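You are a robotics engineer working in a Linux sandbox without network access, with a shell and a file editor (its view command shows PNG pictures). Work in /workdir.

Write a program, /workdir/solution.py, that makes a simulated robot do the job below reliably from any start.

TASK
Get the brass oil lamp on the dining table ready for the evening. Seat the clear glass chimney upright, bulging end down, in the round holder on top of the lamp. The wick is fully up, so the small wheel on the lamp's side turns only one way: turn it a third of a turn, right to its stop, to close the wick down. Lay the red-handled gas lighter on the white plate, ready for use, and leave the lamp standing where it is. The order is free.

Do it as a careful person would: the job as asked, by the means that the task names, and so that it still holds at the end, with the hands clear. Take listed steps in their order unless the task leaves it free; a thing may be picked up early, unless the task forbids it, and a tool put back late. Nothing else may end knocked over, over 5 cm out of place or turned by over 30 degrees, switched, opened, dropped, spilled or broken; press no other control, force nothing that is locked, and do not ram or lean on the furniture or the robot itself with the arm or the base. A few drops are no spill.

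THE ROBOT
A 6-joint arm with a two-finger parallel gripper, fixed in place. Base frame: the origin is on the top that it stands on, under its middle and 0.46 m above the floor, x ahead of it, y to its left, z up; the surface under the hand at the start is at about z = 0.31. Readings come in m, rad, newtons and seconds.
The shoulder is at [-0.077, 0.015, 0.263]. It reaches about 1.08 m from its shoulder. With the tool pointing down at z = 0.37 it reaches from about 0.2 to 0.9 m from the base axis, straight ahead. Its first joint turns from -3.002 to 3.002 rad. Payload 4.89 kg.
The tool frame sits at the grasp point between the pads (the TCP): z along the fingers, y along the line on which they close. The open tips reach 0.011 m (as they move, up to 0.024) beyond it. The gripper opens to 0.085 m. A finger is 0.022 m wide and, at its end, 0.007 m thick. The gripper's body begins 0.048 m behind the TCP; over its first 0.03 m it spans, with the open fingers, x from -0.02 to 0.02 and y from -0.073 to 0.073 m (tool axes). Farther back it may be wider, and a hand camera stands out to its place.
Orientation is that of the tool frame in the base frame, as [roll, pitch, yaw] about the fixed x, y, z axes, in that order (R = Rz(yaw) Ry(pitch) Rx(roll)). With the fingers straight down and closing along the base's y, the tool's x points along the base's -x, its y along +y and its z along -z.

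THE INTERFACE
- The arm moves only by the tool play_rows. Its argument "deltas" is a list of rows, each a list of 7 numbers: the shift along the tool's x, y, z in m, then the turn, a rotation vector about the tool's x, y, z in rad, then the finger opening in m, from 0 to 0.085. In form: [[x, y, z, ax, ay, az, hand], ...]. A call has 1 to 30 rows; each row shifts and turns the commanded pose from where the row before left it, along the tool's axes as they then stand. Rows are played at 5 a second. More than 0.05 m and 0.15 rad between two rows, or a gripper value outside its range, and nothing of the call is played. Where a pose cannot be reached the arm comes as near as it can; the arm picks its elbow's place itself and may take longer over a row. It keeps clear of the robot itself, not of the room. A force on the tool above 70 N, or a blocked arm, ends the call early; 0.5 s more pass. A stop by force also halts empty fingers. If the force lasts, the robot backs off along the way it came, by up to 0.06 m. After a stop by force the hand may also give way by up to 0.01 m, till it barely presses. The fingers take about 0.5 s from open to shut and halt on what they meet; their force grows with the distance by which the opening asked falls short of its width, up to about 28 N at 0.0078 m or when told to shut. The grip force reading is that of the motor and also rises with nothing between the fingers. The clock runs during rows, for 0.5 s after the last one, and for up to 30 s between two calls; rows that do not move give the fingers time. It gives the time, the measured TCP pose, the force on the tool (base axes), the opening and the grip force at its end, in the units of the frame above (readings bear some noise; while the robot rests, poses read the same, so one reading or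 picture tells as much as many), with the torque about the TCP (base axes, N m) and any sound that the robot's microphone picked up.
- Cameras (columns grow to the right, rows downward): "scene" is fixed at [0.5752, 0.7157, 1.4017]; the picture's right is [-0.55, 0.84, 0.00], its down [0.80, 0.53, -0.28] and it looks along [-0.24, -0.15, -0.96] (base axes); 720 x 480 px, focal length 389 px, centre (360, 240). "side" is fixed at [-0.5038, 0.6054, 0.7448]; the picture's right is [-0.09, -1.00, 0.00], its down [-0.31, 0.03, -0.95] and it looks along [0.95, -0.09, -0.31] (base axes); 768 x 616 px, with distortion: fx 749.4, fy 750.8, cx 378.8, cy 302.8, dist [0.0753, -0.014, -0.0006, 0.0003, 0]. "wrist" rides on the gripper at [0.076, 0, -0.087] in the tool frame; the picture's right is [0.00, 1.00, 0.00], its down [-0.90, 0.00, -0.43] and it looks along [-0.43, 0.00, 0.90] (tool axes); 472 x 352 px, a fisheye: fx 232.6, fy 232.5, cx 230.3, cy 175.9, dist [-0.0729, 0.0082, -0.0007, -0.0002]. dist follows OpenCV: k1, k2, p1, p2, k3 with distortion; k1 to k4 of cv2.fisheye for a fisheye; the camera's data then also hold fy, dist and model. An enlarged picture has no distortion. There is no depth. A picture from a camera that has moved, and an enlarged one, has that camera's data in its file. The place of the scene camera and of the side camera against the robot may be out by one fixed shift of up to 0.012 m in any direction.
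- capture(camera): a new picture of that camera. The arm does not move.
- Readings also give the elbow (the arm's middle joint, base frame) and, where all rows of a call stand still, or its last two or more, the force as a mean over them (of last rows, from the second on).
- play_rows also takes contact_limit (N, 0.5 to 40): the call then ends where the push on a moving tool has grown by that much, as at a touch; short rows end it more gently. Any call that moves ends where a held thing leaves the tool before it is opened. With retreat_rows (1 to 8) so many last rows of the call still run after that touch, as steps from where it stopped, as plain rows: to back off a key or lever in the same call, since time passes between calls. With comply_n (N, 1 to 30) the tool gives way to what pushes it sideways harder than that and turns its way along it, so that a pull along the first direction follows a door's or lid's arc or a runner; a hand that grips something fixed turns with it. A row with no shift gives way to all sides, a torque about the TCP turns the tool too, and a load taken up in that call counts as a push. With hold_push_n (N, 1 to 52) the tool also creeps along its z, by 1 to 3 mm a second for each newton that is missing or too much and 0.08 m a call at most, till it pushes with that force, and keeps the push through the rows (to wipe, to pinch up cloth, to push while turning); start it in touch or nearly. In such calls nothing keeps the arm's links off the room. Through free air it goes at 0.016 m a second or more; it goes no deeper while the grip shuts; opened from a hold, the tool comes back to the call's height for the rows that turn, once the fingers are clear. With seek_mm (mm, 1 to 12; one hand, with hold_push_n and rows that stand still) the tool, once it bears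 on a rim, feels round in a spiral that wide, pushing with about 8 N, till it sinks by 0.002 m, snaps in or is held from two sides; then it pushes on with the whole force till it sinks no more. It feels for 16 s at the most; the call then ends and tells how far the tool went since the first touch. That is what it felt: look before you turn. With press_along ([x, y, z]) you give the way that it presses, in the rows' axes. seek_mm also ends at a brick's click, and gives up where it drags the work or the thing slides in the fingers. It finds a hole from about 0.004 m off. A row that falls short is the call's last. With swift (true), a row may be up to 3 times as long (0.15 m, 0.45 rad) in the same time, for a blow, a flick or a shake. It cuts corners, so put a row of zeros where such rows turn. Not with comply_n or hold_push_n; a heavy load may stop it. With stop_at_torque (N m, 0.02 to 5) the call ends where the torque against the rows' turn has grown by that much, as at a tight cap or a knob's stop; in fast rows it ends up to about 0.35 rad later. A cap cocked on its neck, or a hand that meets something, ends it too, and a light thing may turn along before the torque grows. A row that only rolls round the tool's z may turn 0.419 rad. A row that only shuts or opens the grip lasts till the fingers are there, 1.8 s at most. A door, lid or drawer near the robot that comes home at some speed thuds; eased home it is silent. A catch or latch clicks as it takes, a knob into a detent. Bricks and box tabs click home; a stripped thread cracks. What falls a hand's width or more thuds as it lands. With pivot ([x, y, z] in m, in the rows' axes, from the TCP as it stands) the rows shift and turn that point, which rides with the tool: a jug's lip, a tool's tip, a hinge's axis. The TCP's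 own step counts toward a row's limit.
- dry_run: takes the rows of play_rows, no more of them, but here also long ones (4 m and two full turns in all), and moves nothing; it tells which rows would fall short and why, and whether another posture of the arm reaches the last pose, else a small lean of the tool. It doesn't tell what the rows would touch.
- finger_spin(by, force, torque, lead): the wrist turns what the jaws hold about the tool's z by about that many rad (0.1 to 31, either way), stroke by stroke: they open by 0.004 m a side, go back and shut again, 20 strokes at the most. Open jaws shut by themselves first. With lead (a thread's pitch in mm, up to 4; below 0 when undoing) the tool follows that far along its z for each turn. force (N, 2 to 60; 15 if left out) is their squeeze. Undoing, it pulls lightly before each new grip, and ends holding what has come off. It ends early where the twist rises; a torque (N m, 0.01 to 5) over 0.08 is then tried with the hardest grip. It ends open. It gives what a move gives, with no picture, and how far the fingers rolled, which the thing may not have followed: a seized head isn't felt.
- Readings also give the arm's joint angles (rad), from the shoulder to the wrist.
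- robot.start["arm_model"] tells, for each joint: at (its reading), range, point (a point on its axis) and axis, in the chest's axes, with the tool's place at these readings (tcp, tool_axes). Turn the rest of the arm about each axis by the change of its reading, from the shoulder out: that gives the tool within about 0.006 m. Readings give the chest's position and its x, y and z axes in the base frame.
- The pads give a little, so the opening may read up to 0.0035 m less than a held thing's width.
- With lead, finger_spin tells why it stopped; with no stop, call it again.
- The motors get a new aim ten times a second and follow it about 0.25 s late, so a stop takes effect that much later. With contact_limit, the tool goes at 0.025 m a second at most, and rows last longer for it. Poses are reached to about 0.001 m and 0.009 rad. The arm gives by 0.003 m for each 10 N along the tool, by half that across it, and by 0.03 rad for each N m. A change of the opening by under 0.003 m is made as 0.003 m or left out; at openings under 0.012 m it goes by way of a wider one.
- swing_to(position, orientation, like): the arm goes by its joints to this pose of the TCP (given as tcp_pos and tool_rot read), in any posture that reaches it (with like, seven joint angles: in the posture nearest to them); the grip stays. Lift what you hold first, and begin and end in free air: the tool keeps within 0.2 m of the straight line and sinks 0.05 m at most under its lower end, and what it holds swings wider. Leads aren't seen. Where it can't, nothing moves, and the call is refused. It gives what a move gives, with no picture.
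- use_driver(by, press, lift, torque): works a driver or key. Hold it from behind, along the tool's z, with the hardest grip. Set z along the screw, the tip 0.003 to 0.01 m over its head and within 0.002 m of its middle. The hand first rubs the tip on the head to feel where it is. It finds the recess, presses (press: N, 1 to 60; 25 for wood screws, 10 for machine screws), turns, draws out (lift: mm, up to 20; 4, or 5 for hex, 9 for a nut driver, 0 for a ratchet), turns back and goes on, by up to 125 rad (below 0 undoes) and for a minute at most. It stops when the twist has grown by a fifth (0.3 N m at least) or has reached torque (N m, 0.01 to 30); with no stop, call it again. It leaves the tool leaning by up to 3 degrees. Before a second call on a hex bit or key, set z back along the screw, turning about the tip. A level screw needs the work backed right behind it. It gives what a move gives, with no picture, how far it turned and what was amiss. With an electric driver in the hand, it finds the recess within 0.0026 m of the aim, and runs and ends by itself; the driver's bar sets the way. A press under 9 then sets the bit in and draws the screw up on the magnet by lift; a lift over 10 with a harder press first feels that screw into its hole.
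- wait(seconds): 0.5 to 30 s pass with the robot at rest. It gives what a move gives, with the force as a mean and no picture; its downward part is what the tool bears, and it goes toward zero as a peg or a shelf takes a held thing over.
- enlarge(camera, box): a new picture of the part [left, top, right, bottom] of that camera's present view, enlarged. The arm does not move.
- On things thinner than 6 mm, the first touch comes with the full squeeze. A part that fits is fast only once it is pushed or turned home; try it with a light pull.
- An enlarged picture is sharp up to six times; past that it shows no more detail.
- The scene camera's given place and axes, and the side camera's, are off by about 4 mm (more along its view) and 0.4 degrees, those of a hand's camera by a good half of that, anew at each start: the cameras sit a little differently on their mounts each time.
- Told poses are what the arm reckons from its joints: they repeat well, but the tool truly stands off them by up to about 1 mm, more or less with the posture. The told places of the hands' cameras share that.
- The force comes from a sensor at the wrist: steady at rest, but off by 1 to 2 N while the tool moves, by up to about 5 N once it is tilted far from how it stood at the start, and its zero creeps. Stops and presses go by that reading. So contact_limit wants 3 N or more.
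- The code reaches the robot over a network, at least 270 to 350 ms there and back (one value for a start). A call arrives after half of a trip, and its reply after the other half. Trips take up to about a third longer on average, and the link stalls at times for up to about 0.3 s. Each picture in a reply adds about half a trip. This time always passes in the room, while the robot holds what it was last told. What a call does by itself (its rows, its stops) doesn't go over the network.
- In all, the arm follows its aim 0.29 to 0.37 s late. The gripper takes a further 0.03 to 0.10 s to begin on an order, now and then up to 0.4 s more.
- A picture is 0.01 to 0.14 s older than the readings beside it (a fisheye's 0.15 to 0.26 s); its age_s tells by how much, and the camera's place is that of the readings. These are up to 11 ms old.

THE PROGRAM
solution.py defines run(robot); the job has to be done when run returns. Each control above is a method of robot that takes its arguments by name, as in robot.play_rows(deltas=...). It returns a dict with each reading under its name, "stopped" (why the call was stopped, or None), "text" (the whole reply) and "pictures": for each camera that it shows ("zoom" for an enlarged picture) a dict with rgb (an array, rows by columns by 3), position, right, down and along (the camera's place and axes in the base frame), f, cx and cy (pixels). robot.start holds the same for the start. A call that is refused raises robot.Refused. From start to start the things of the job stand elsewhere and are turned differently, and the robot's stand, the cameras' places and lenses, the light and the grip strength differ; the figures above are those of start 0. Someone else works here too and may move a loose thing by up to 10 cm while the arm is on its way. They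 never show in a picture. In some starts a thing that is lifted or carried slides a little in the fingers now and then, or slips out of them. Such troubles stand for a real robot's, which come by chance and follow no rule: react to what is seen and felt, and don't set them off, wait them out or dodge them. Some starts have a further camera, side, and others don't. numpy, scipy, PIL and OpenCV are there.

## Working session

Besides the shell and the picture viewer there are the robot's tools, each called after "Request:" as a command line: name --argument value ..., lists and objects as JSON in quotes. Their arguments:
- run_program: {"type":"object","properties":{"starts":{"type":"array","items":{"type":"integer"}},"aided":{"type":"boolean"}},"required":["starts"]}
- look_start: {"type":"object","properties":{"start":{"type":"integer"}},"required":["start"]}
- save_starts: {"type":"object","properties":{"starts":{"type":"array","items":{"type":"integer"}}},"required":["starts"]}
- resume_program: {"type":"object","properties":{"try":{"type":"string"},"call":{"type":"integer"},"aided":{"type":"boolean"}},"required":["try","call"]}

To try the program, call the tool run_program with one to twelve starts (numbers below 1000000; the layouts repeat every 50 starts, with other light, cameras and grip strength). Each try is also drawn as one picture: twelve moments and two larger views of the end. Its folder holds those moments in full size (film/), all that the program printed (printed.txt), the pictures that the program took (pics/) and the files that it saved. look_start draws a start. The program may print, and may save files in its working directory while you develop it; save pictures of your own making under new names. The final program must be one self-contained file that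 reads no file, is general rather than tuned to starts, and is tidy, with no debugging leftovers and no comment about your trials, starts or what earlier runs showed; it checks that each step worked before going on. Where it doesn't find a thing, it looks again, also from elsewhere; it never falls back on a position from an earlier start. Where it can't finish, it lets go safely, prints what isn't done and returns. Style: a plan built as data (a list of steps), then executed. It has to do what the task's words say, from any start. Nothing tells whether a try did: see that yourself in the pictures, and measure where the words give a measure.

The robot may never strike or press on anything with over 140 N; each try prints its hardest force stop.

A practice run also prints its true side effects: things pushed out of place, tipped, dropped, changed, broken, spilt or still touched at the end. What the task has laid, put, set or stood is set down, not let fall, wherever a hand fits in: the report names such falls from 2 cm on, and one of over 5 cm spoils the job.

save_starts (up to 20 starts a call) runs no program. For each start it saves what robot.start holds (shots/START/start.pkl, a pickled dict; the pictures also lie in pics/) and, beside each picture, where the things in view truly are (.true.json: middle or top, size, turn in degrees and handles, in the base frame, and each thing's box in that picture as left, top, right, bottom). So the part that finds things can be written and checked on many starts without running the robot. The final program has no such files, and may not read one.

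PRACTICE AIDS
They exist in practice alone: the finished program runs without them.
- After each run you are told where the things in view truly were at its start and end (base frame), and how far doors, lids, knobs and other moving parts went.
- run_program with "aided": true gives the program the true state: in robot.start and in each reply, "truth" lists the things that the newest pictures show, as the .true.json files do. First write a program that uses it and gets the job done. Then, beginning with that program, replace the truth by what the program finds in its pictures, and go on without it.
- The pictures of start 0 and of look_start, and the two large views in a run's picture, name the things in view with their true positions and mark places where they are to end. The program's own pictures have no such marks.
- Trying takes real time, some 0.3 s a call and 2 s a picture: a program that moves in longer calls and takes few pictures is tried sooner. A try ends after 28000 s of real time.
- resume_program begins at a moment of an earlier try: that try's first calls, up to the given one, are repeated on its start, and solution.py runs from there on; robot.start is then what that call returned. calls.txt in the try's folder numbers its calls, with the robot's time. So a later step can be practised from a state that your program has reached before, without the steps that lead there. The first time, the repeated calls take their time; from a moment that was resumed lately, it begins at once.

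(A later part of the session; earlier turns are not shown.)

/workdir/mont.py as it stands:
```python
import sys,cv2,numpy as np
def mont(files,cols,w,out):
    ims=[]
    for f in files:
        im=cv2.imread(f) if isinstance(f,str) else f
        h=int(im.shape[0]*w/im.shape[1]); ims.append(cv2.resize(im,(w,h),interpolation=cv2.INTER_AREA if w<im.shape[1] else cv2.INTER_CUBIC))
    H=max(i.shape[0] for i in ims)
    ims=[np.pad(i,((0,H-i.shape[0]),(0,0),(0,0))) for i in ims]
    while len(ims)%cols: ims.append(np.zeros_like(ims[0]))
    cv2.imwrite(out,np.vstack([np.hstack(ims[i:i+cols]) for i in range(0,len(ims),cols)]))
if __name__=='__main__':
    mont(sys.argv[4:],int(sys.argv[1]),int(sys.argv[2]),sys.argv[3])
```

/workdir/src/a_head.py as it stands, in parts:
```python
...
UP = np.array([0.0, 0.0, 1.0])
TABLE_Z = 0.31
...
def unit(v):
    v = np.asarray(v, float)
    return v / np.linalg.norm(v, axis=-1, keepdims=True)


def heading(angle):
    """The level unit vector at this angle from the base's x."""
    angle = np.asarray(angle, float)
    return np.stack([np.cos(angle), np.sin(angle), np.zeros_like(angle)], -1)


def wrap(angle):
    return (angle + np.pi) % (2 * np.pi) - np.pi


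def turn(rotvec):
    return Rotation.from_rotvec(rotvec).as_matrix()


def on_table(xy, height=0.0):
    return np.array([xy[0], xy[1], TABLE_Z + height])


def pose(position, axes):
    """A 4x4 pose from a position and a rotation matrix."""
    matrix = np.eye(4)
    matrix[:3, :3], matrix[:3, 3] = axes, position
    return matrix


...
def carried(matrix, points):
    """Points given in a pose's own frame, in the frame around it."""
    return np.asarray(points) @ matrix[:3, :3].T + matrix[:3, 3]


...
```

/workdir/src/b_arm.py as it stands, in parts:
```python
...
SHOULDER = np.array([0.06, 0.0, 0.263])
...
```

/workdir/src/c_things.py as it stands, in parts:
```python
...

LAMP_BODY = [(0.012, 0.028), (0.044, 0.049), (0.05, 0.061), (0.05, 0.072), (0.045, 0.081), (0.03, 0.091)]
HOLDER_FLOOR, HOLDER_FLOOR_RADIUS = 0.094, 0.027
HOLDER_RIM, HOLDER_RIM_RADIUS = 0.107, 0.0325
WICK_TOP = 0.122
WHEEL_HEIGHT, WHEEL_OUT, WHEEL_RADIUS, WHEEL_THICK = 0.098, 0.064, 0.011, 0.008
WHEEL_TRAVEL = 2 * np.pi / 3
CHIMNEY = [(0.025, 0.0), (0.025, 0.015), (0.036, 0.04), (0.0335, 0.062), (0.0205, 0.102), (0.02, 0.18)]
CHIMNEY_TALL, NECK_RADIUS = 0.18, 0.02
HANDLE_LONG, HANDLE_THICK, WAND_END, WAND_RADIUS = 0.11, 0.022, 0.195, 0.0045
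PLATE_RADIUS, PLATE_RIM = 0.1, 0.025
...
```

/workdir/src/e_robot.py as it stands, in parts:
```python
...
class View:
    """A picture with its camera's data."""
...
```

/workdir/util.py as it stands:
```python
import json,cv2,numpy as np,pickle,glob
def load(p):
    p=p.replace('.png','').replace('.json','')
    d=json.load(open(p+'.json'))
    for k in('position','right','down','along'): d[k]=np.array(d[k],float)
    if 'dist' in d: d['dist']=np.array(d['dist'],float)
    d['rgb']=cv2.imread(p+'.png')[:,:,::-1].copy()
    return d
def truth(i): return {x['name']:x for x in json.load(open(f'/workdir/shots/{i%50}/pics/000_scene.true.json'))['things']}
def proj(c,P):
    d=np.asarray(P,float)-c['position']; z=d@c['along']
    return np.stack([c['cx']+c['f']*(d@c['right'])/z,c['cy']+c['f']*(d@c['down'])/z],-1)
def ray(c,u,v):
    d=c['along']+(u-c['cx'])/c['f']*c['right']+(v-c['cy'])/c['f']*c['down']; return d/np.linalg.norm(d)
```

```bash
cd /workdir; for s in 19 21; do echo == $s; grep -E "grip 0|total" runs/006_start$s/printed.txt | sed 's/stopped in row \([0-9]*\): the torque grew by the amount as/S\1/' | head -14; done; grep -h MOVED runs/006*/printed.txt; python3 - <<'E'
from util import *
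from mont import mont
ims=[]
for i in (21,28,0):
    c=load(f'shots/{i}/pics/000_scene'); im=c['rgb'][:,:,::-1].copy(); im=cv2.resize(im,None,fx=2,fy=2,interpolation=cv2.INTER_CUBIC)
    for x,y,col in((-0.09,-0.09,(0,255,0)),):
        for z in np.arange(0,0.9,0.1): cv2.circle(im,tuple((2*proj(c,[x,y,z])).astype(int)),3,col,-1)
    for z in (0,0.1,0.263): cv2.circle(im,tuple((2*proj(c,[0.06,0,z])).astype(int)),3,(0,0,255),-1)
    ims.append(im[:600,:640] if i!=28 else im[300:900,:640])
mont(ims,3,560,'m.png')
E
```

```text
== 19
 grip 0.0216 [-0.    0.05  0.06]
  total 7.5 wheel 112.0 S6 [0.02 0.02 0.01] [-0.5 -0.9 -0.9]
  total 23.3 wheel 96.2 stopped in row 12: the torque grew by the amount a [ 0.02 -0.   -0.  ] [ 0.2 -0.1 -0.7]
  total 38.5 wheel 81.1 stopped in row 11: the torque grew by the amount a [-0.13 -0.1  -0.1 ] [ 0.7  1.1 -0.3]
  total 45.9 wheel 73.8 None [-0.12 -0.09 -0.09] [ 0.7  1.5 -0.6]
 grip 0.0216 [-0.1  -0.03  0.  ]
  total 66.7 wheel 53.2 stopped in row 15: the torque grew by the amount a [ 0.   -0.01  0.02] [ 0.3 -0.3 -0.2]
  total 78.3 wheel 41.5 S9 [-0.01 -0.02 -0.04] [ 0.3  0.2 -0.2]
  total 92.0 wheel 27.8 stopped in row 11: the torque grew by the amount a [-0.13 -0.16 -0.12] [ 0.9  1.5 -0.6]
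 grip 0.0216 [0.05 0.01 0.03]
  total 110.3 wheel 9.5 stopped in row 14: the torque grew by the amount a [-0.07 -0.08 -0.06] [ 0.3 -0.4 -0.7]
  total 120.4 wheel 1.2 S9 [-0.09 -0.05  0.  ] [ 0.6 -1.4 -0.4]
  total 122.0 wheel 0.4 S4 [-0.02 -0.06 -0.05] [ 0.7 -0.  -0.1]
  total 122.7 wheel 0.4 S4 [-0.03  0.03 -0.02] [ 0.7  0.3 -0.2]
== 21
 grip 0.0216 [-0.09 -0.09 -0.13]
  total 46.7 wheel 73.5 None [0.13 0.12 0.13] [ 0.1 -0.4  1.8]
 grip 0.0216 [-0.11 -0.1  -0.08]
  total 92.5 wheel 26.5 None [0.04 0.06 0.04] [-0.2 -0.8 -0.2]
 grip 0.0216 [-0.13 -0.12 -0.12]
  total 119.5 wheel 1.8 stopped in row 20: the torque grew by the amount a [ 0.01 -0.03 -0.05] [-0.5 -0.1  0.3]
  total 122.7 wheel 1.0 S5 [0.04 0.07 0.04] [-0.6 -0.  -0.6]
  total 123.8 wheel 1.4 S4 [0.06 0.03 0.06] [-0.5  0.1 -0.2]
  total 126.1 wheel 0.8 S5 [0.11 0.09 0.07] [-0.1 -0.3 -0.2]
  total 127.1 wheel 0.9 S4 [0.07 0.04 0.02] [-0.6 -0.3 -0.1]
 grip 0.0216 [-0.08 -0.06 -0.06]
  total 128.3 wheel 1.4 S4 [-0.09 -0.12 -0.12] [-1.  1.  0.]
  total 130.3 wheel 1.7 S5 [-0.13 -0.11 -0.14] [-1.   1.1 -0.2]
  total 132.8 wheel 0.9 S5 [-0.14 -0.08 -0.11] [-0.8  0.7 -0.2]
```

View /workdir/m.png

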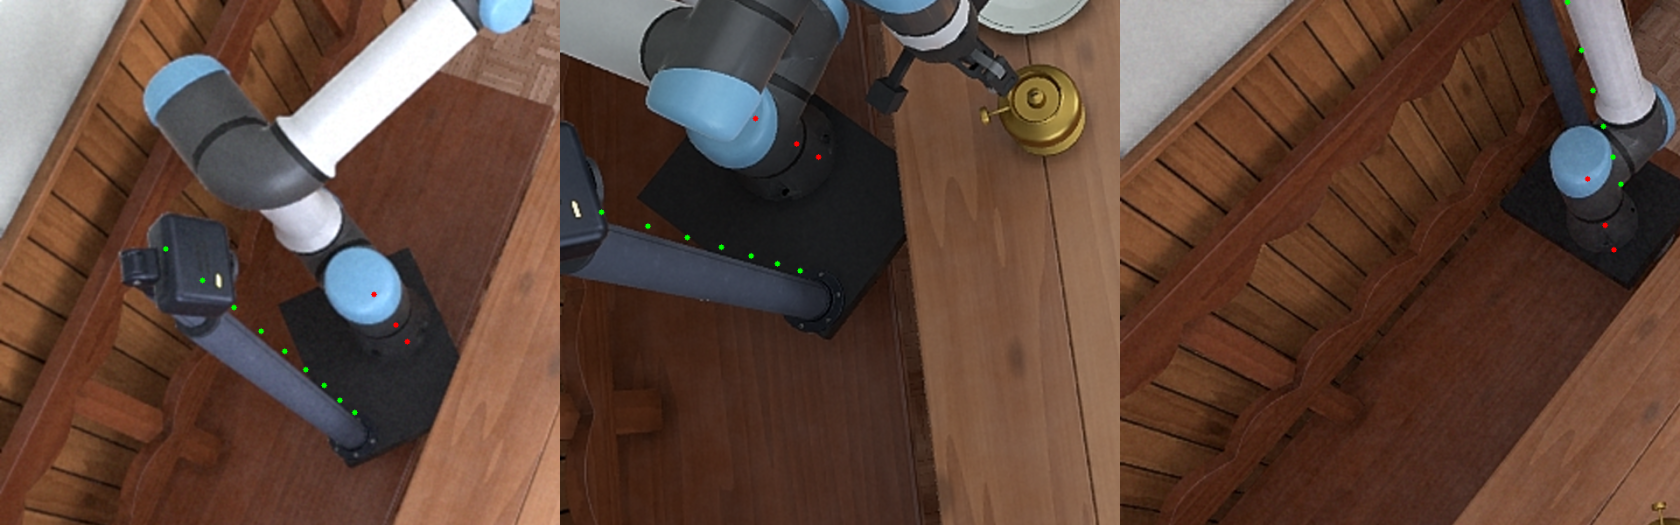

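```bash
cd /workdir; python3 - <<'E'
from util import *
def at(i,u,v,z):
    c=load(f'shots/{i}/pics/000_scene'); d=ray(c,u,v); return np.round(c['position']+d*(z-c['position'][2])/d[2],3)
print(at(21,200,249.7,0.02),at(28,145.7,322.6,0.02))
for z in(0.6,0.7,0.75,0.8): print(z,at(21,108.6,149.7,z),at(21,116,183,z),at(0,245.7,31.4,z-0.3))
import pickle
for i in range(50):
    q=pickle.load(open(f'shots/{i}/start.pkl','rb'))['joint angles']; print('(%.2f %.2f)'%(q[0],q[1]),end='')
# colour statistics
print()
rows=[]
for i in range(50):
    c=load(f'shots/{i}/pics/000_scene'); t=truth(i); L=np.log(cv2.GaussianBlur(c['rgb'].astype(np.float32),(0,0),0.7)+6)
    def col(P,r=2):
        u,v=proj(c,P).round().astype(int); return np.median(L[v-r:v+r+1,u-r:u+r+1].reshape(-1,3),0)
    l=t['gas lighter'];y=np.radians(l['yaw']); g=np.array(t['oil lamp gallery']['top']); ch=np.array(t['lamp chimney']['centre'])
    f=lambda x:[x.mean(),x[0]-x[1],x[1]-x[2]]
    rows.append(f(col(g,8))+f(col(np.array(l['centre'])-0.085*np.array([np.cos(y),np.sin(y),0]),2))+f(col(t['side plate']['centre'],8))+f(col(ch-[0,0,0.09],35)))
rows=np.array(rows); np.set_printoptions(precision=2,suppress=True,linewidth=150); print('lamp|red|plate|wood'); print(rows.min(0));print(np.median(rows,0));print(rows.max(0))
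E
python3 - <<'E'
import pickle,glob,cv2
from mont import mont
ims=[]
for r in (8,11,21,33):
    S=pickle.load(open(f'/workdir/runs/006_start{r}/shots.pkl','rb'))
    for tag in('lamp','ch','ch_held','lamp_thru'): ims.append([s for s in S if s['tag']==tag][-1]['view']['rgb'][:,:,::-1])
mont(ims,4,420,'/workdir/m.png')
E
```

```text
[-0.114 -0.138  0.02 ] [-0.111 -0.144  0.02 ]
0.6 [-0.121 -0.     0.6  ] [-0.134 -0.088  0.6  ] [-0.112 -0.215  0.3  ]
0.7 [-0.096 -0.059  0.7  ] [-0.108 -0.14   0.7  ] [-0.05  -0.131  0.4  ]
0.75 [-0.083 -0.088  0.75 ] [-0.094 -0.166  0.75 ] [-0.019 -0.089  0.45 ]
0.8 [-0.07  -0.118  0.8  ] [-0.081 -0.192  0.8  ] [ 0.013 -0.046  0.5  ]
(1.46 -0.12)(1.31 -0.21)(1.67 0.04)(1.22 -0.15)(1.04 -0.25)(0.34 -0.20)(1.33 -0.21)(0.33 -0.16)(0.61 -0.22)(1.03 -0.25)(0.21 -0.33)(1.52 -0.13)(0.13 -0.33)(1.36 -0.20)(1.38 -0.16)(0.46 -0.31)(0.36 -0.29)(0.75 -0.28)(0.90 -0.21)(0.35 -0.32)(1.60 -0.13)(0.23 -0.07)(0.34 -0.32)(0.57 -0.24)(1.08 -0.21)(0.37 -0.32)(0.39 -0.25)(-0.24 -0.15)(-1.36 -0.30)(1.33 -0.21)(-0.15 -0.26)(0.77 -0.28)(0.52 -0.30)(0.71 -0.29)(0.33 -0.24)(0.26 -0.28)(0.55 -0.25)(1.15 -0.18)(0.34 -0.24)(-0.02 -0.34)(0.49 -0.23)(0.35 -0.32)(-0.26 -0.35)(-0.15 -0.27)(0.34 -0.32)(-0.15 -0.35)(0.34 -0.32)(0.16 -0.33)(-0.14 -0.31)(1.38 -0.20)
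lamp|red|plate|wood
[ 4.54  0.13  0.55  3.87  0.25  0.03  5.18 -0.09 -0.07  4.62  0.23  0.12]
[ 4.85  0.19  0.63  4.64  0.67  0.11  5.37 -0.03 -0.02  4.83  0.29  0.19]
[5.04 0.26 0.69 4.88 0.9  0.27 5.54 0.01 0.02 5.09 0.36 0.25]
```

View /workdir/m.png

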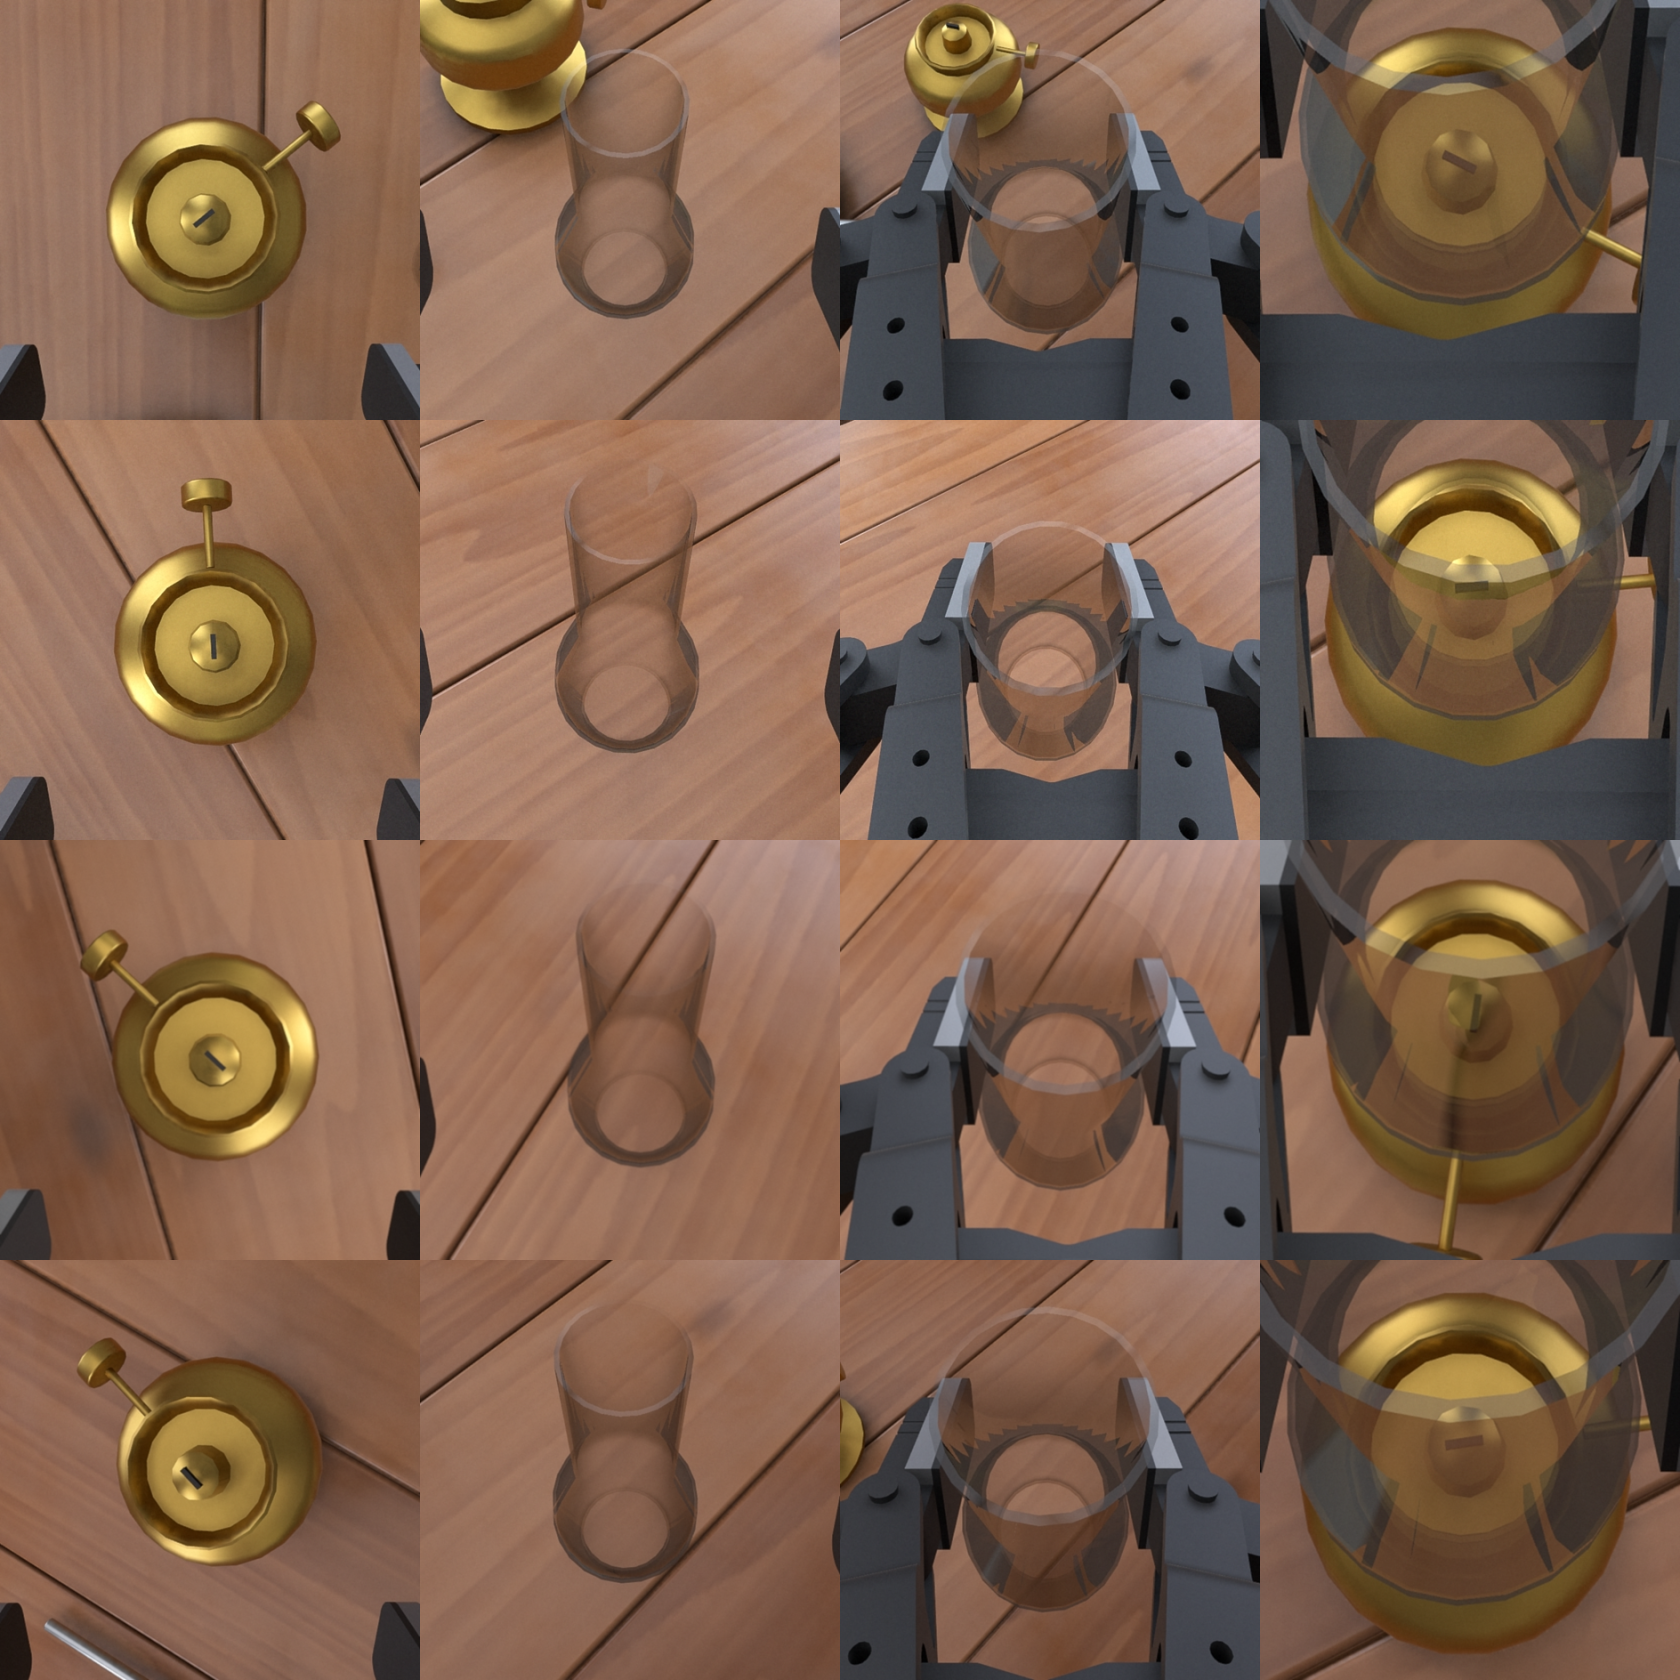

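```bash
cd /workdir; cat > src/f_see.py <<'E'
# ---------------------------------------------------------------- finding outlines in pictures
#
# An outline is a thing's edges as seen from one place. Each edge has a "sense": how the tones
# (lightness, redness, yellowness) on its inner side differ from those on its outer side.

BRASS = (-0.8, -2.0, 4.5)
LIGHT_BRASS = (2.5, 0.0, 0.0)
WICK = (-1.0, 0.0, -2.5)
RED = (-0.3, 3.5, -1.5)
STEEL = (0.0, -4.0, -3.0)
CHINA = (1.2, -2.0, -1.5)
GLASS = (-9.0, -3.0, -3.0)
GLASS_RIM = (3.0, -9.0, -9.0)
SHIFT_X, SHIFT_Y, SHIFT_Z, TIP_X, TIP_Y, SPIN = np.eye(6)


def tones(view, blur):
    """The picture's lightness, redness and yellowness, blurred by so many pixels."""
    red, green, blue = np.moveaxis(np.log(cv2.GaussianBlur(view.rgb.astype(np.float32), (0, 0), blur) + 6), -1, 0)
    return np.dstack([(red + green + blue) / 3, red - green, green - blue])


def sampled(view, image, points):
    """The image at the points (m, n, 3); NaN outside it."""
    pixels = view.pixels(points).astype(np.float32)
    return cv2.remap(image, pixels, None, cv2.INTER_LINEAR, borderMode=cv2.BORDER_CONSTANT, borderValue=(np.nan,) * 3)


class Outline:
    """Probes along a thing's edges, in the thing's frame, for an eye at the given place in that frame."""

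    def __init__(self, eye):
        self.eye = eye
        self.points, self.across, self.senses, self.weights = np.empty((0, 3)), np.empty((0, 3)), np.empty((0, 3)), np.empty(0)

    def add(self, path, outward, sense, weight=1.0, keep=None):
        """An edge along a path of points; `outward` tells its outer side."""
        middles, steps = (path[1:] + path[:-1]) / 2, np.diff(path, axis=0)
        outward = np.broadcast_to(outward, path.shape)
        across = np.cross(steps, unit(middles - self.eye))
        lengths = np.linalg.norm(across, axis=1) + 1e-12
        across *= (np.sign((across * (outward[1:] + outward[:-1])).sum(1)) / lengths)[:, None]
        keep = np.ones(len(middles), bool) if keep is None else keep(middles)
        self.points, self.across = np.vstack([self.points, middles[keep]]), np.vstack([self.across, across[keep]])
        self.senses = np.vstack([self.senses, np.tile(sense, (keep.sum(), 1))])
        self.weights = np.concatenate([self.weights, weight * lengths[keep]])

    def line(self, a, b, outward, sense, weight=1.0):
        self.add(np.linspace(a, b, int(np.linalg.norm(np.subtract(b, a)) / 0.003) + 2), outward, sense, weight)

    def arc(self, radius, height, sense, first=-np.pi, last=np.pi, **how):
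        """Part of a level circle about the thing's axis; angle 0 faces the eye."""
        count = int(abs(last - first) * radius / 0.003) + 2
        outward = heading(np.arctan2(self.eye[1], self.eye[0]) + np.linspace(first, last, count))
        self.add(radius * outward + height * UP, outward, sense, **how)

    def turned_shape(self, profile, sense, weight=1.0):
        """The silhouette of a shape turned about the thing's axis, given by (radius, height) from below."""
        away, facing = max(np.hypot(*self.eye[:2]), 1e-4), np.arctan2(self.eye[1], self.eye[0])
        before = 0.0
        for (r0, h0), (r1, h1) in zip(profile, profile[1:]):
            limit = np.arccos(np.clip((r0 + (r1 - r0) / (h1 - h0) * (self.eye[2] - h0)) / away, -1, 1))
            for side in (-1, 1):
                if limit > before + 0.02:
                    self.arc(r0, h0, sense, side * before, side * limit, weight=weight)
                if 0 < limit < np.pi:
                    outward = heading(facing + side * limit)
                    self.line(r0 * outward + h0 * UP, r1 * outward + h1 * UP, outward, sense, weight)
            before = limit

    def hull(self, corners, sense, weight=1.0):
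        """The silhouette of the convex shape with these corners."""
        middle = corners.mean(0)
        sight = unit(middle - self.eye)
        plane = np.linalg.svd(sight[None])[2][1:]
        flat = (corners - self.eye) @ plane.T / ((corners - self.eye) @ sight)[:, None]
        ring = corners[cv2.convexHull(flat.astype(np.float32), returnPoints=False)[:, 0]]
        for a, b in zip(ring, np.roll(ring, -1, axis=0)):
            self.line(a, b, (a + b) / 2 - middle, sense, weight)

    def scores(self, view, image, frames, reach, most=400):
        """How well the picture's edges agree with the outline at each frame, from -1 to 1."""
        some = slice(None, None, -(-len(self.points) // most))
        points, across, senses, weights = self.points[some], self.across[some], self.senses[some], self.weights[some]
        probes = np.vstack([points - reach * across, points + reach * across])
        result = []
        for part in np.array_split(frames, len(frames) // 4000 + 1):
            seen = sampled(view, image, probes @ part[:, :3, :3].transpose(0, 2, 1) + part[:, None, :3, 3])
            contrast = np.nan_to_num(((seen[:, :len(points)] - seen[:, len(points):]) * senses).sum(2))
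            result.append((contrast / (1 + np.abs(contrast))) @ weights / weights.sum())
        return np.concatenate(result)


def box_corners(size, centre, rounding=0.0):
    signs = np.array(list(itertools.product((-1, 1), repeat=3)))
    return np.vstack([centre + signs * (np.array(size) / 2 - rounding * inset) for inset in (1 - 0.7 * np.eye(3) - 0.3 * np.roll(np.eye(3), 1, 0))]
                     + [centre + signs * (np.array(size) / 2 - rounding * inset) for inset in (1 - 0.7 * np.eye(3) - 0.3 * np.roll(np.eye(3), 2, 0))])


def rod_corners(first, last, radius, height):
    """Points round both ends of a level rod along x."""
    return np.array([[x, radius * np.cos(a), height + radius * np.sin(a)]
                     for x in (first, last) for a in np.linspace(0, 2 * np.pi, 16, endpoint=False)])


def lamp_round(eye):
    """The lamp without the parts that depend on how it is turned."""
    outline = Outline(eye)

    def over_rim(points):
        passing = points + (eye - points) * (HOLDER_RIM - HOLDER_FLOOR) / (eye[2] - HOLDER_FLOOR)
        return np.hypot(passing[:, 0], passing[:, 1]) < HOLDER_MOUTH_RADIUS - 0.0005

    outline.turned_shape(LAMP_BODY, BRASS)
    outline.arc(HOLDER_FLOOR_RADIUS, HOLDER_FLOOR, LIGHT_BRASS, weight=1.5, keep=over_rim)
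    outline.arc(HOLDER_MOUTH_RADIUS, HOLDER_RIM, -np.array(LIGHT_BRASS))
    return outline


def lamp_outline(eye):
    """The lamp, with its wheel along x."""
    outline = lamp_round(eye)
    outline.hull(box_corners((0.0105, 0.0025, 0.004), (0, 0, WICK_TOP - 0.002)), WICK, 3.0)
    outline.hull(rod_corners(WHEEL_OUT - WHEEL_THICK / 2, WHEEL_OUT + WHEEL_THICK / 2, WHEEL_RADIUS, WHEEL_HEIGHT), BRASS, 3.0)
    return outline


def handle_outline(eye):
    outline = Outline(eye)
    outline.hull(box_corners((HANDLE_LONG, HANDLE_THICK, HANDLE_THICK), (0, 0, HANDLE_THICK / 2), 0.005), RED)
    return outline


def lighter_outline(eye):
    outline = handle_outline(eye)
    outline.hull(rod_corners(HANDLE_LONG / 2, WAND_END, WAND_RADIUS, HANDLE_THICK / 2), STEEL, 0.5)
    return outline


def plate_outline(eye):
    outline = Outline(eye)
    outline.arc(PLATE_RADIUS - 0.0005, PLATE_RIM - 0.0015, CHINA)
    return outline


def chimney_outline(eye):
    outline = Outline(eye)
    outline.turned_shape(CHIMNEY, GLASS)
    outline.arc(NECK_RADIUS, CHIMNEY_TALL, GLASS_RIM, weight=0.6)
    outline.arc(NECK_RADIUS - GLASS_THICK, CHIMNEY_TALL, -np.array(GLASS_RIM), weight=0.6)
    return outline


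def chimney_from_above(eye):
    """The dark ring that the chimney's bulge makes."""
    outline = Outline(eye)
    outline.arc(*CHIMNEY[0], GLASS)
    outline.arc(0.021, 0.03, -np.array(GLASS), weight=0.7)
    return outline


@dataclass
class Sighting:
    frame: np.ndarray
    score: float

    @property
    def place(self):
        return self.frame[:3, 3]

    @property
    def yaw(self):
        return np.arctan2(self.frame[1, 0], self.frame[0, 0])


def seen_from(view, shape, frame):
    return shape(carried(np.linalg.inv(frame), view.position))


def pixel_size(view, frame):
    """How many metres a pixel covers at the thing."""
    return np.linalg.norm(frame[:3, 3] + 0.06 * frame[:3, 2] - view.position) / view.focal[0]


def moved(frame, moves):
    """The frame after each move: a shift and a rotation vector in its own axes."""
    changes = np.tile(np.eye(4), (len(moves), 1, 1))
    changes[:, :3, :3], changes[:, :3, 3] = turn(moves[:, 3:]), moves[:, :3]
    return frame @ changes


def sweep(view, shape, like, frames, reach, count=1):
    """The best few frames, well apart, for the outline that the thing has at the frame `like`."""
    image = tones(view, max(0.6, 0.6 * reach / pixel_size(view, like)))
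    scores = seen_from(view, shape, like).scores(view, image, frames, reach, most=48 if len(frames) > 5000 else 150)
    best = []
    for _ in range(count):
        best.append(frames[np.argmax(scores)])
        scores[np.linalg.norm(frames[:, :3, 3] - best[-1][:3, 3], axis=1) < 0.03] = -1
    return best


def settle(view, shape, frame, freedoms, reach):
    """Slides the outline onto the picture's edges, with ever finer probes."""
    freedoms = np.array(freedoms)
    pattern = np.array(list(itertools.product((0, -1, 1), repeat=len(freedoms))))
    finest = max(1.3 * pixel_size(view, frame), 0.0005)
    for reach in np.geomspace(max(reach, finest), finest, 3):
        outline = seen_from(view, shape, frame)
        image = tones(view, max(0.6, 0.6 * reach / pixel_size(view, frame)))
        shifts = freedoms[:, None, :3] + np.cross(freedoms[:, None, 3:], outline.points)
        effect = (shifts * outline.across).sum(2) * np.sqrt(outline.weights / outline.weights.sum())
        sizes, directions = np.linalg.eigh(effect @ effect.T)
        steps = pattern @ (directions / np.sqrt(sizes + 1e-6)).T @ freedoms
        for size in reach * np.array([0.5, 0.2, 0.07]):
            for _ in range(6):
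                frames = moved(frame, size * steps)
                scores = outline.scores(view, image, frames, reach)
                frame = frames[np.argmax(scores)]
                if np.argmax(scores) == 0:
                    break
    return Sighting(frame, scores.max())


def grid(centre, within, step):
    """Places on a level grid, up to `within` from the centre."""
    offsets = step * np.arange(-int(within / step), int(within / step) + 1)
    places = np.stack([*np.meshgrid(offsets, offsets), np.zeros((len(offsets),) * 2)], -1).reshape(-1, 3)
    return centre + places[np.linalg.norm(places, axis=1) <= within]


def upright(places, yaws):
    """Upright frames at the places, turned by the yaws."""
    places, yaws = np.broadcast_arrays(places, np.asarray(yaws, float)[..., None])
    frames = np.tile(np.eye(4), (places.size // 3, 1, 1))
    frames[:, :3, :3], frames[:, :3, 3] = turn(yaws.reshape(-1, 3) * UP), places.reshape(-1, 3)
    return frames


def facing(view, places):
    """Upright frames at the places whose x points toward the camera."""
    away = view.position - np.atleast_2d(places)
    return upright(np.atleast_2d(places), np.arctan2(away[:, 1], away[:, 0]))


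def most_like(sightings):
    return max(sightings, key=lambda sighting: sighting.score)


def find_round(view, shape, places, step, count=3):
    """Sightings of a round thing that stands at one of the places, which lie `step` apart."""
    like = facing(view, np.median(places, axis=0))[0]
    return [settle(view, shape, frame, [SHIFT_X, SHIFT_Y], step)
            for frame in sweep(view, shape, like, facing(view, places), 1.2 * step, count)]


def find_lamp(view, places, step):
    place = most_like(find_round(view, lamp_round, places, step, 2)).place
    reach = max(0.002, 1.3 * pixel_size(view, pose(place, np.eye(3))))
    image = tones(view, max(0.6, 0.6 * reach / pixel_size(view, pose(place, np.eye(3)))))
    frames = upright(place, np.radians(range(0, 360, 3)))
    scores = [seen_from(view, lamp_outline, frame).scores(view, image, frame[None], reach)[0] for frame in frames]
    return settle(view, lamp_outline, frames[np.argmax(scores)], [SHIFT_X, SHIFT_Y, SPIN], reach)


def find_lighter(view, places, step):
    like = pose(view.position - np.linalg.norm(np.median(places, axis=0) - view.position) * UP, np.eye(3))
    frames = upright(places[:, None], np.radians(range(0, 180, 12)))
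    freedoms, sightings = [SHIFT_X, SHIFT_Y, SPIN], []
    for frame in sweep(view, handle_outline, like, frames, max(step, 0.007), 3):
        handle = settle(view, handle_outline, frame, freedoms, 0.008).frame
        sightings += [settle(view, lighter_outline, either, freedoms, 0.003)
                      for either in moved(handle, np.outer([0, np.pi], SPIN))]
    return most_like(sightings)


def find_plate(view, places, step):
    return most_like(find_round(view, plate_outline, places, step))


def find_chimney(view, places, step):
    return most_like(find_round(view, chimney_outline, places, step, 4))


def find_table_edge(view):
    """The table's edge next to the robot, as (normal, distance from the base's origin)."""
    image = tones(view, 1.0)
    offsets, along = np.arange(0.17, 0.33, 0.004), np.linspace(-1.0, 1.0, 161)
    best = (-np.inf, None)
    for angle in np.radians(np.arange(-180, 180, 1.0)):
        line = offsets[:, None, None] * heading(angle) + along[:, None] * heading(angle + np.pi / 2) + TABLE_Z * UP
        sides = [sampled(view, image, line + by * heading(angle))[..., 0] for by in (0.008, 0.03, -0.008, -0.03)]
        contrast = np.nan_to_num(np.minimum(sides[0], sides[1]) - np.maximum(sides[2], sides[3]))
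        scores = np.clip(contrast, 0, 0.35).mean(1)
        best = max(best, (scores.max(), (heading(angle)[:2], offsets[np.argmax(scores)])), key=lambda pair: pair[0])
    return best


def table_places(edge, step):
    """Places on the table that the arm might reach."""
    places = grid(on_table(SHOULDER), 1.18, step)
    inward = places[:, :2] @ edge[0] - edge[1]
    return places[(inward > 0.02) & (inward < 0.85)]


E
python3 - <<'E'
s=open('/workdir/src/c_things.py').read()
a=s.index('LAMP_BODY'); b=s.index('WICK_TOP')
s=s[:a]+'''LAMP_BODY = [(0.044, 0.049), (0.0498, 0.061), (0.0498, 0.072), (0.045, 0.081), (0.03, 0.091)]
HOLDER_FLOOR, HOLDER_FLOOR_RADIUS = 0.094, 0.0267
HOLDER_RIM, HOLDER_MOUTH_RADIUS = 0.107, 0.0305
'''+s[b:]
s=s.replace("CHIMNEY = [(0.025, 0.0), (0.025, 0.015), (0.036, 0.04), (0.0335, 0.062), (0.0205, 0.102), (0.02, 0.18)]","CHIMNEY = [(0.0356, 0.04), (0.0335, 0.062), (0.0205, 0.102), (0.0198, 0.18)]")
s=s.replace("CHIMNEY_TALL, NECK_RADIUS = 0.18, 0.02","CHIMNEY_TALL, NECK_RADIUS, GLASS_THICK = 0.18, 0.0198, 0.0018")
open('/workdir/src/c_things.py','w').write(s)
E
cat > lib.py <<'E'
import glob,time,pickle,json
for f in sorted(glob.glob('/workdir/src/[a-g]_*.py')): exec(compile(open(f).read(),f,'exec'))
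from util import truth
def asview(d):
    v=View.__new__(View); v.__dict__.update(d); return v
def draw(view,shape,frame,im=None,col=(0,255,0),k=1):
    im=cv2.resize(view.rgb[:,:,::-1].copy(),None,fx=k,fy=k,interpolation=cv2.INTER_CUBIC) if im is None else im
    for p in view.pixels(carried(frame,seen_from(view,shape,frame).points)): cv2.circle(im,tuple(np.round((p+.5)*k*8-4).astype(int)),6,col,-1,cv2.LINE_AA,3)
    return im
np.set_printoptions(precision=1,suppress=True,linewidth=170)
E
cat > scene_test.py <<'E'
from lib import *
import sys
R=[]
for i in range(50):
    s=pickle.load(open(f'shots/{i}/start.pkl','rb')); v=View(s['pictures']['scene']); t=truth(i); t0=time.time()
    sc,edge=find_table_edge(v)
    la=find_lamp(v,table_places(edge,0.007),0.007); li=find_lighter(v,table_places(edge,0.009),0.009); pl=find_plate(v,table_places(edge,0.01),0.01)
    ch=find_round(v,chimney_from_above,table_places(edge,0.0035),0.0035,4); ch.sort(key=lambda s:-s.score)
    l=t['gas lighter']; ly=np.radians(l['yaw'])
    d=la.place[:2]-t['oil lamp gallery']['top'][:2]
    e=lambda p,q:1000*np.linalg.norm(p[:2]-d-np.array(q)[:2])
    r=[np.degrees(np.arctan2(*edge[0][::-1])),1000*edge[1],100*sc,1000*np.linalg.norm(d),np.degrees(wrap(la.yaw-np.radians(t['oil lamp gallery']['yaw']))),100*la.score,
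       e(li.place,np.array(l['centre'])-0.07*heading(ly)),np.degrees(wrap(li.yaw-ly)),100*li.score,e(pl.place,t['side plate']['centre']),100*pl.score,e(ch[0].place,t['lamp chimney']['centre']),100*ch[0].score,100*ch[1].score,time.time()-t0]
    R.append(r)
    if r[3]>25 or abs(r[4])>6 or r[6]>15 or abs(r[7])>4 or r[9]>15 or r[11]>15 or abs(r[0]-90)>2 or r[12]-r[13]<8: print(i,np.array(r))
R=np.array(R); print('edge(a,d,s) lamp(e,yaw,s) lighter(e,yaw,s) plate(e,s) chim(e,s,s2) time'); print(R.min(0)); print(np.median(R,0)); print(R.max(0))
E
python3 scene_test.py
```

```text
20 [ 90.  238.   20.6  10.4  -0.   42.8   1.2  -0.7  50.7   1.5  56.3   4.8  54.8  49.4   3.4]
21 [-45.  234.   21.1   6.1   0.1  37.2   2.3  -0.3  47.2   4.3  49.8   3.   75.2  34.3   3.6]
27 [-45.  246.   19.6   4.1  -0.4  53.6   1.8   0.1  51.7   0.8  59.8   0.5  58.4  26.8   3.5]
28 [-43.  222.   13.   15.5   0.8  44.3   7.8   1.3  52.7   3.6  47.3   6.9  74.9  33.8   3.5]
44 [  0.  242.   20.9  10.7   0.6  53.5   2.3   0.2  51.    1.4  57.    1.9  62.2  26.6   4.1]
47 [ 89.  258.   12.1  17.9 -34.8  38.7   4.3   0.9  52.5   2.3  52.1   1.7  57.5  32.3   3.6]
edge(a,d,s) lamp(e,yaw,s) lighter(e,yaw,s) plate(e,s) chim(e,s,s2) time
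[-45.  222.    9.1   0.5 -34.8  35.9   0.3  -1.2  46.4   0.3  41.6   0.4  54.8  26.6   3.3]
[ 90.  242.   16.7   9.    0.   44.5   2.8   0.3  50.6   2.3  54.7   2.1  71.6  38.8   3.7]
[ 91.  266.   21.1  19.1   1.1  61.1   8.1   1.3  53.6   5.7  61.1   6.9  79.2  52.9   4.1]
```

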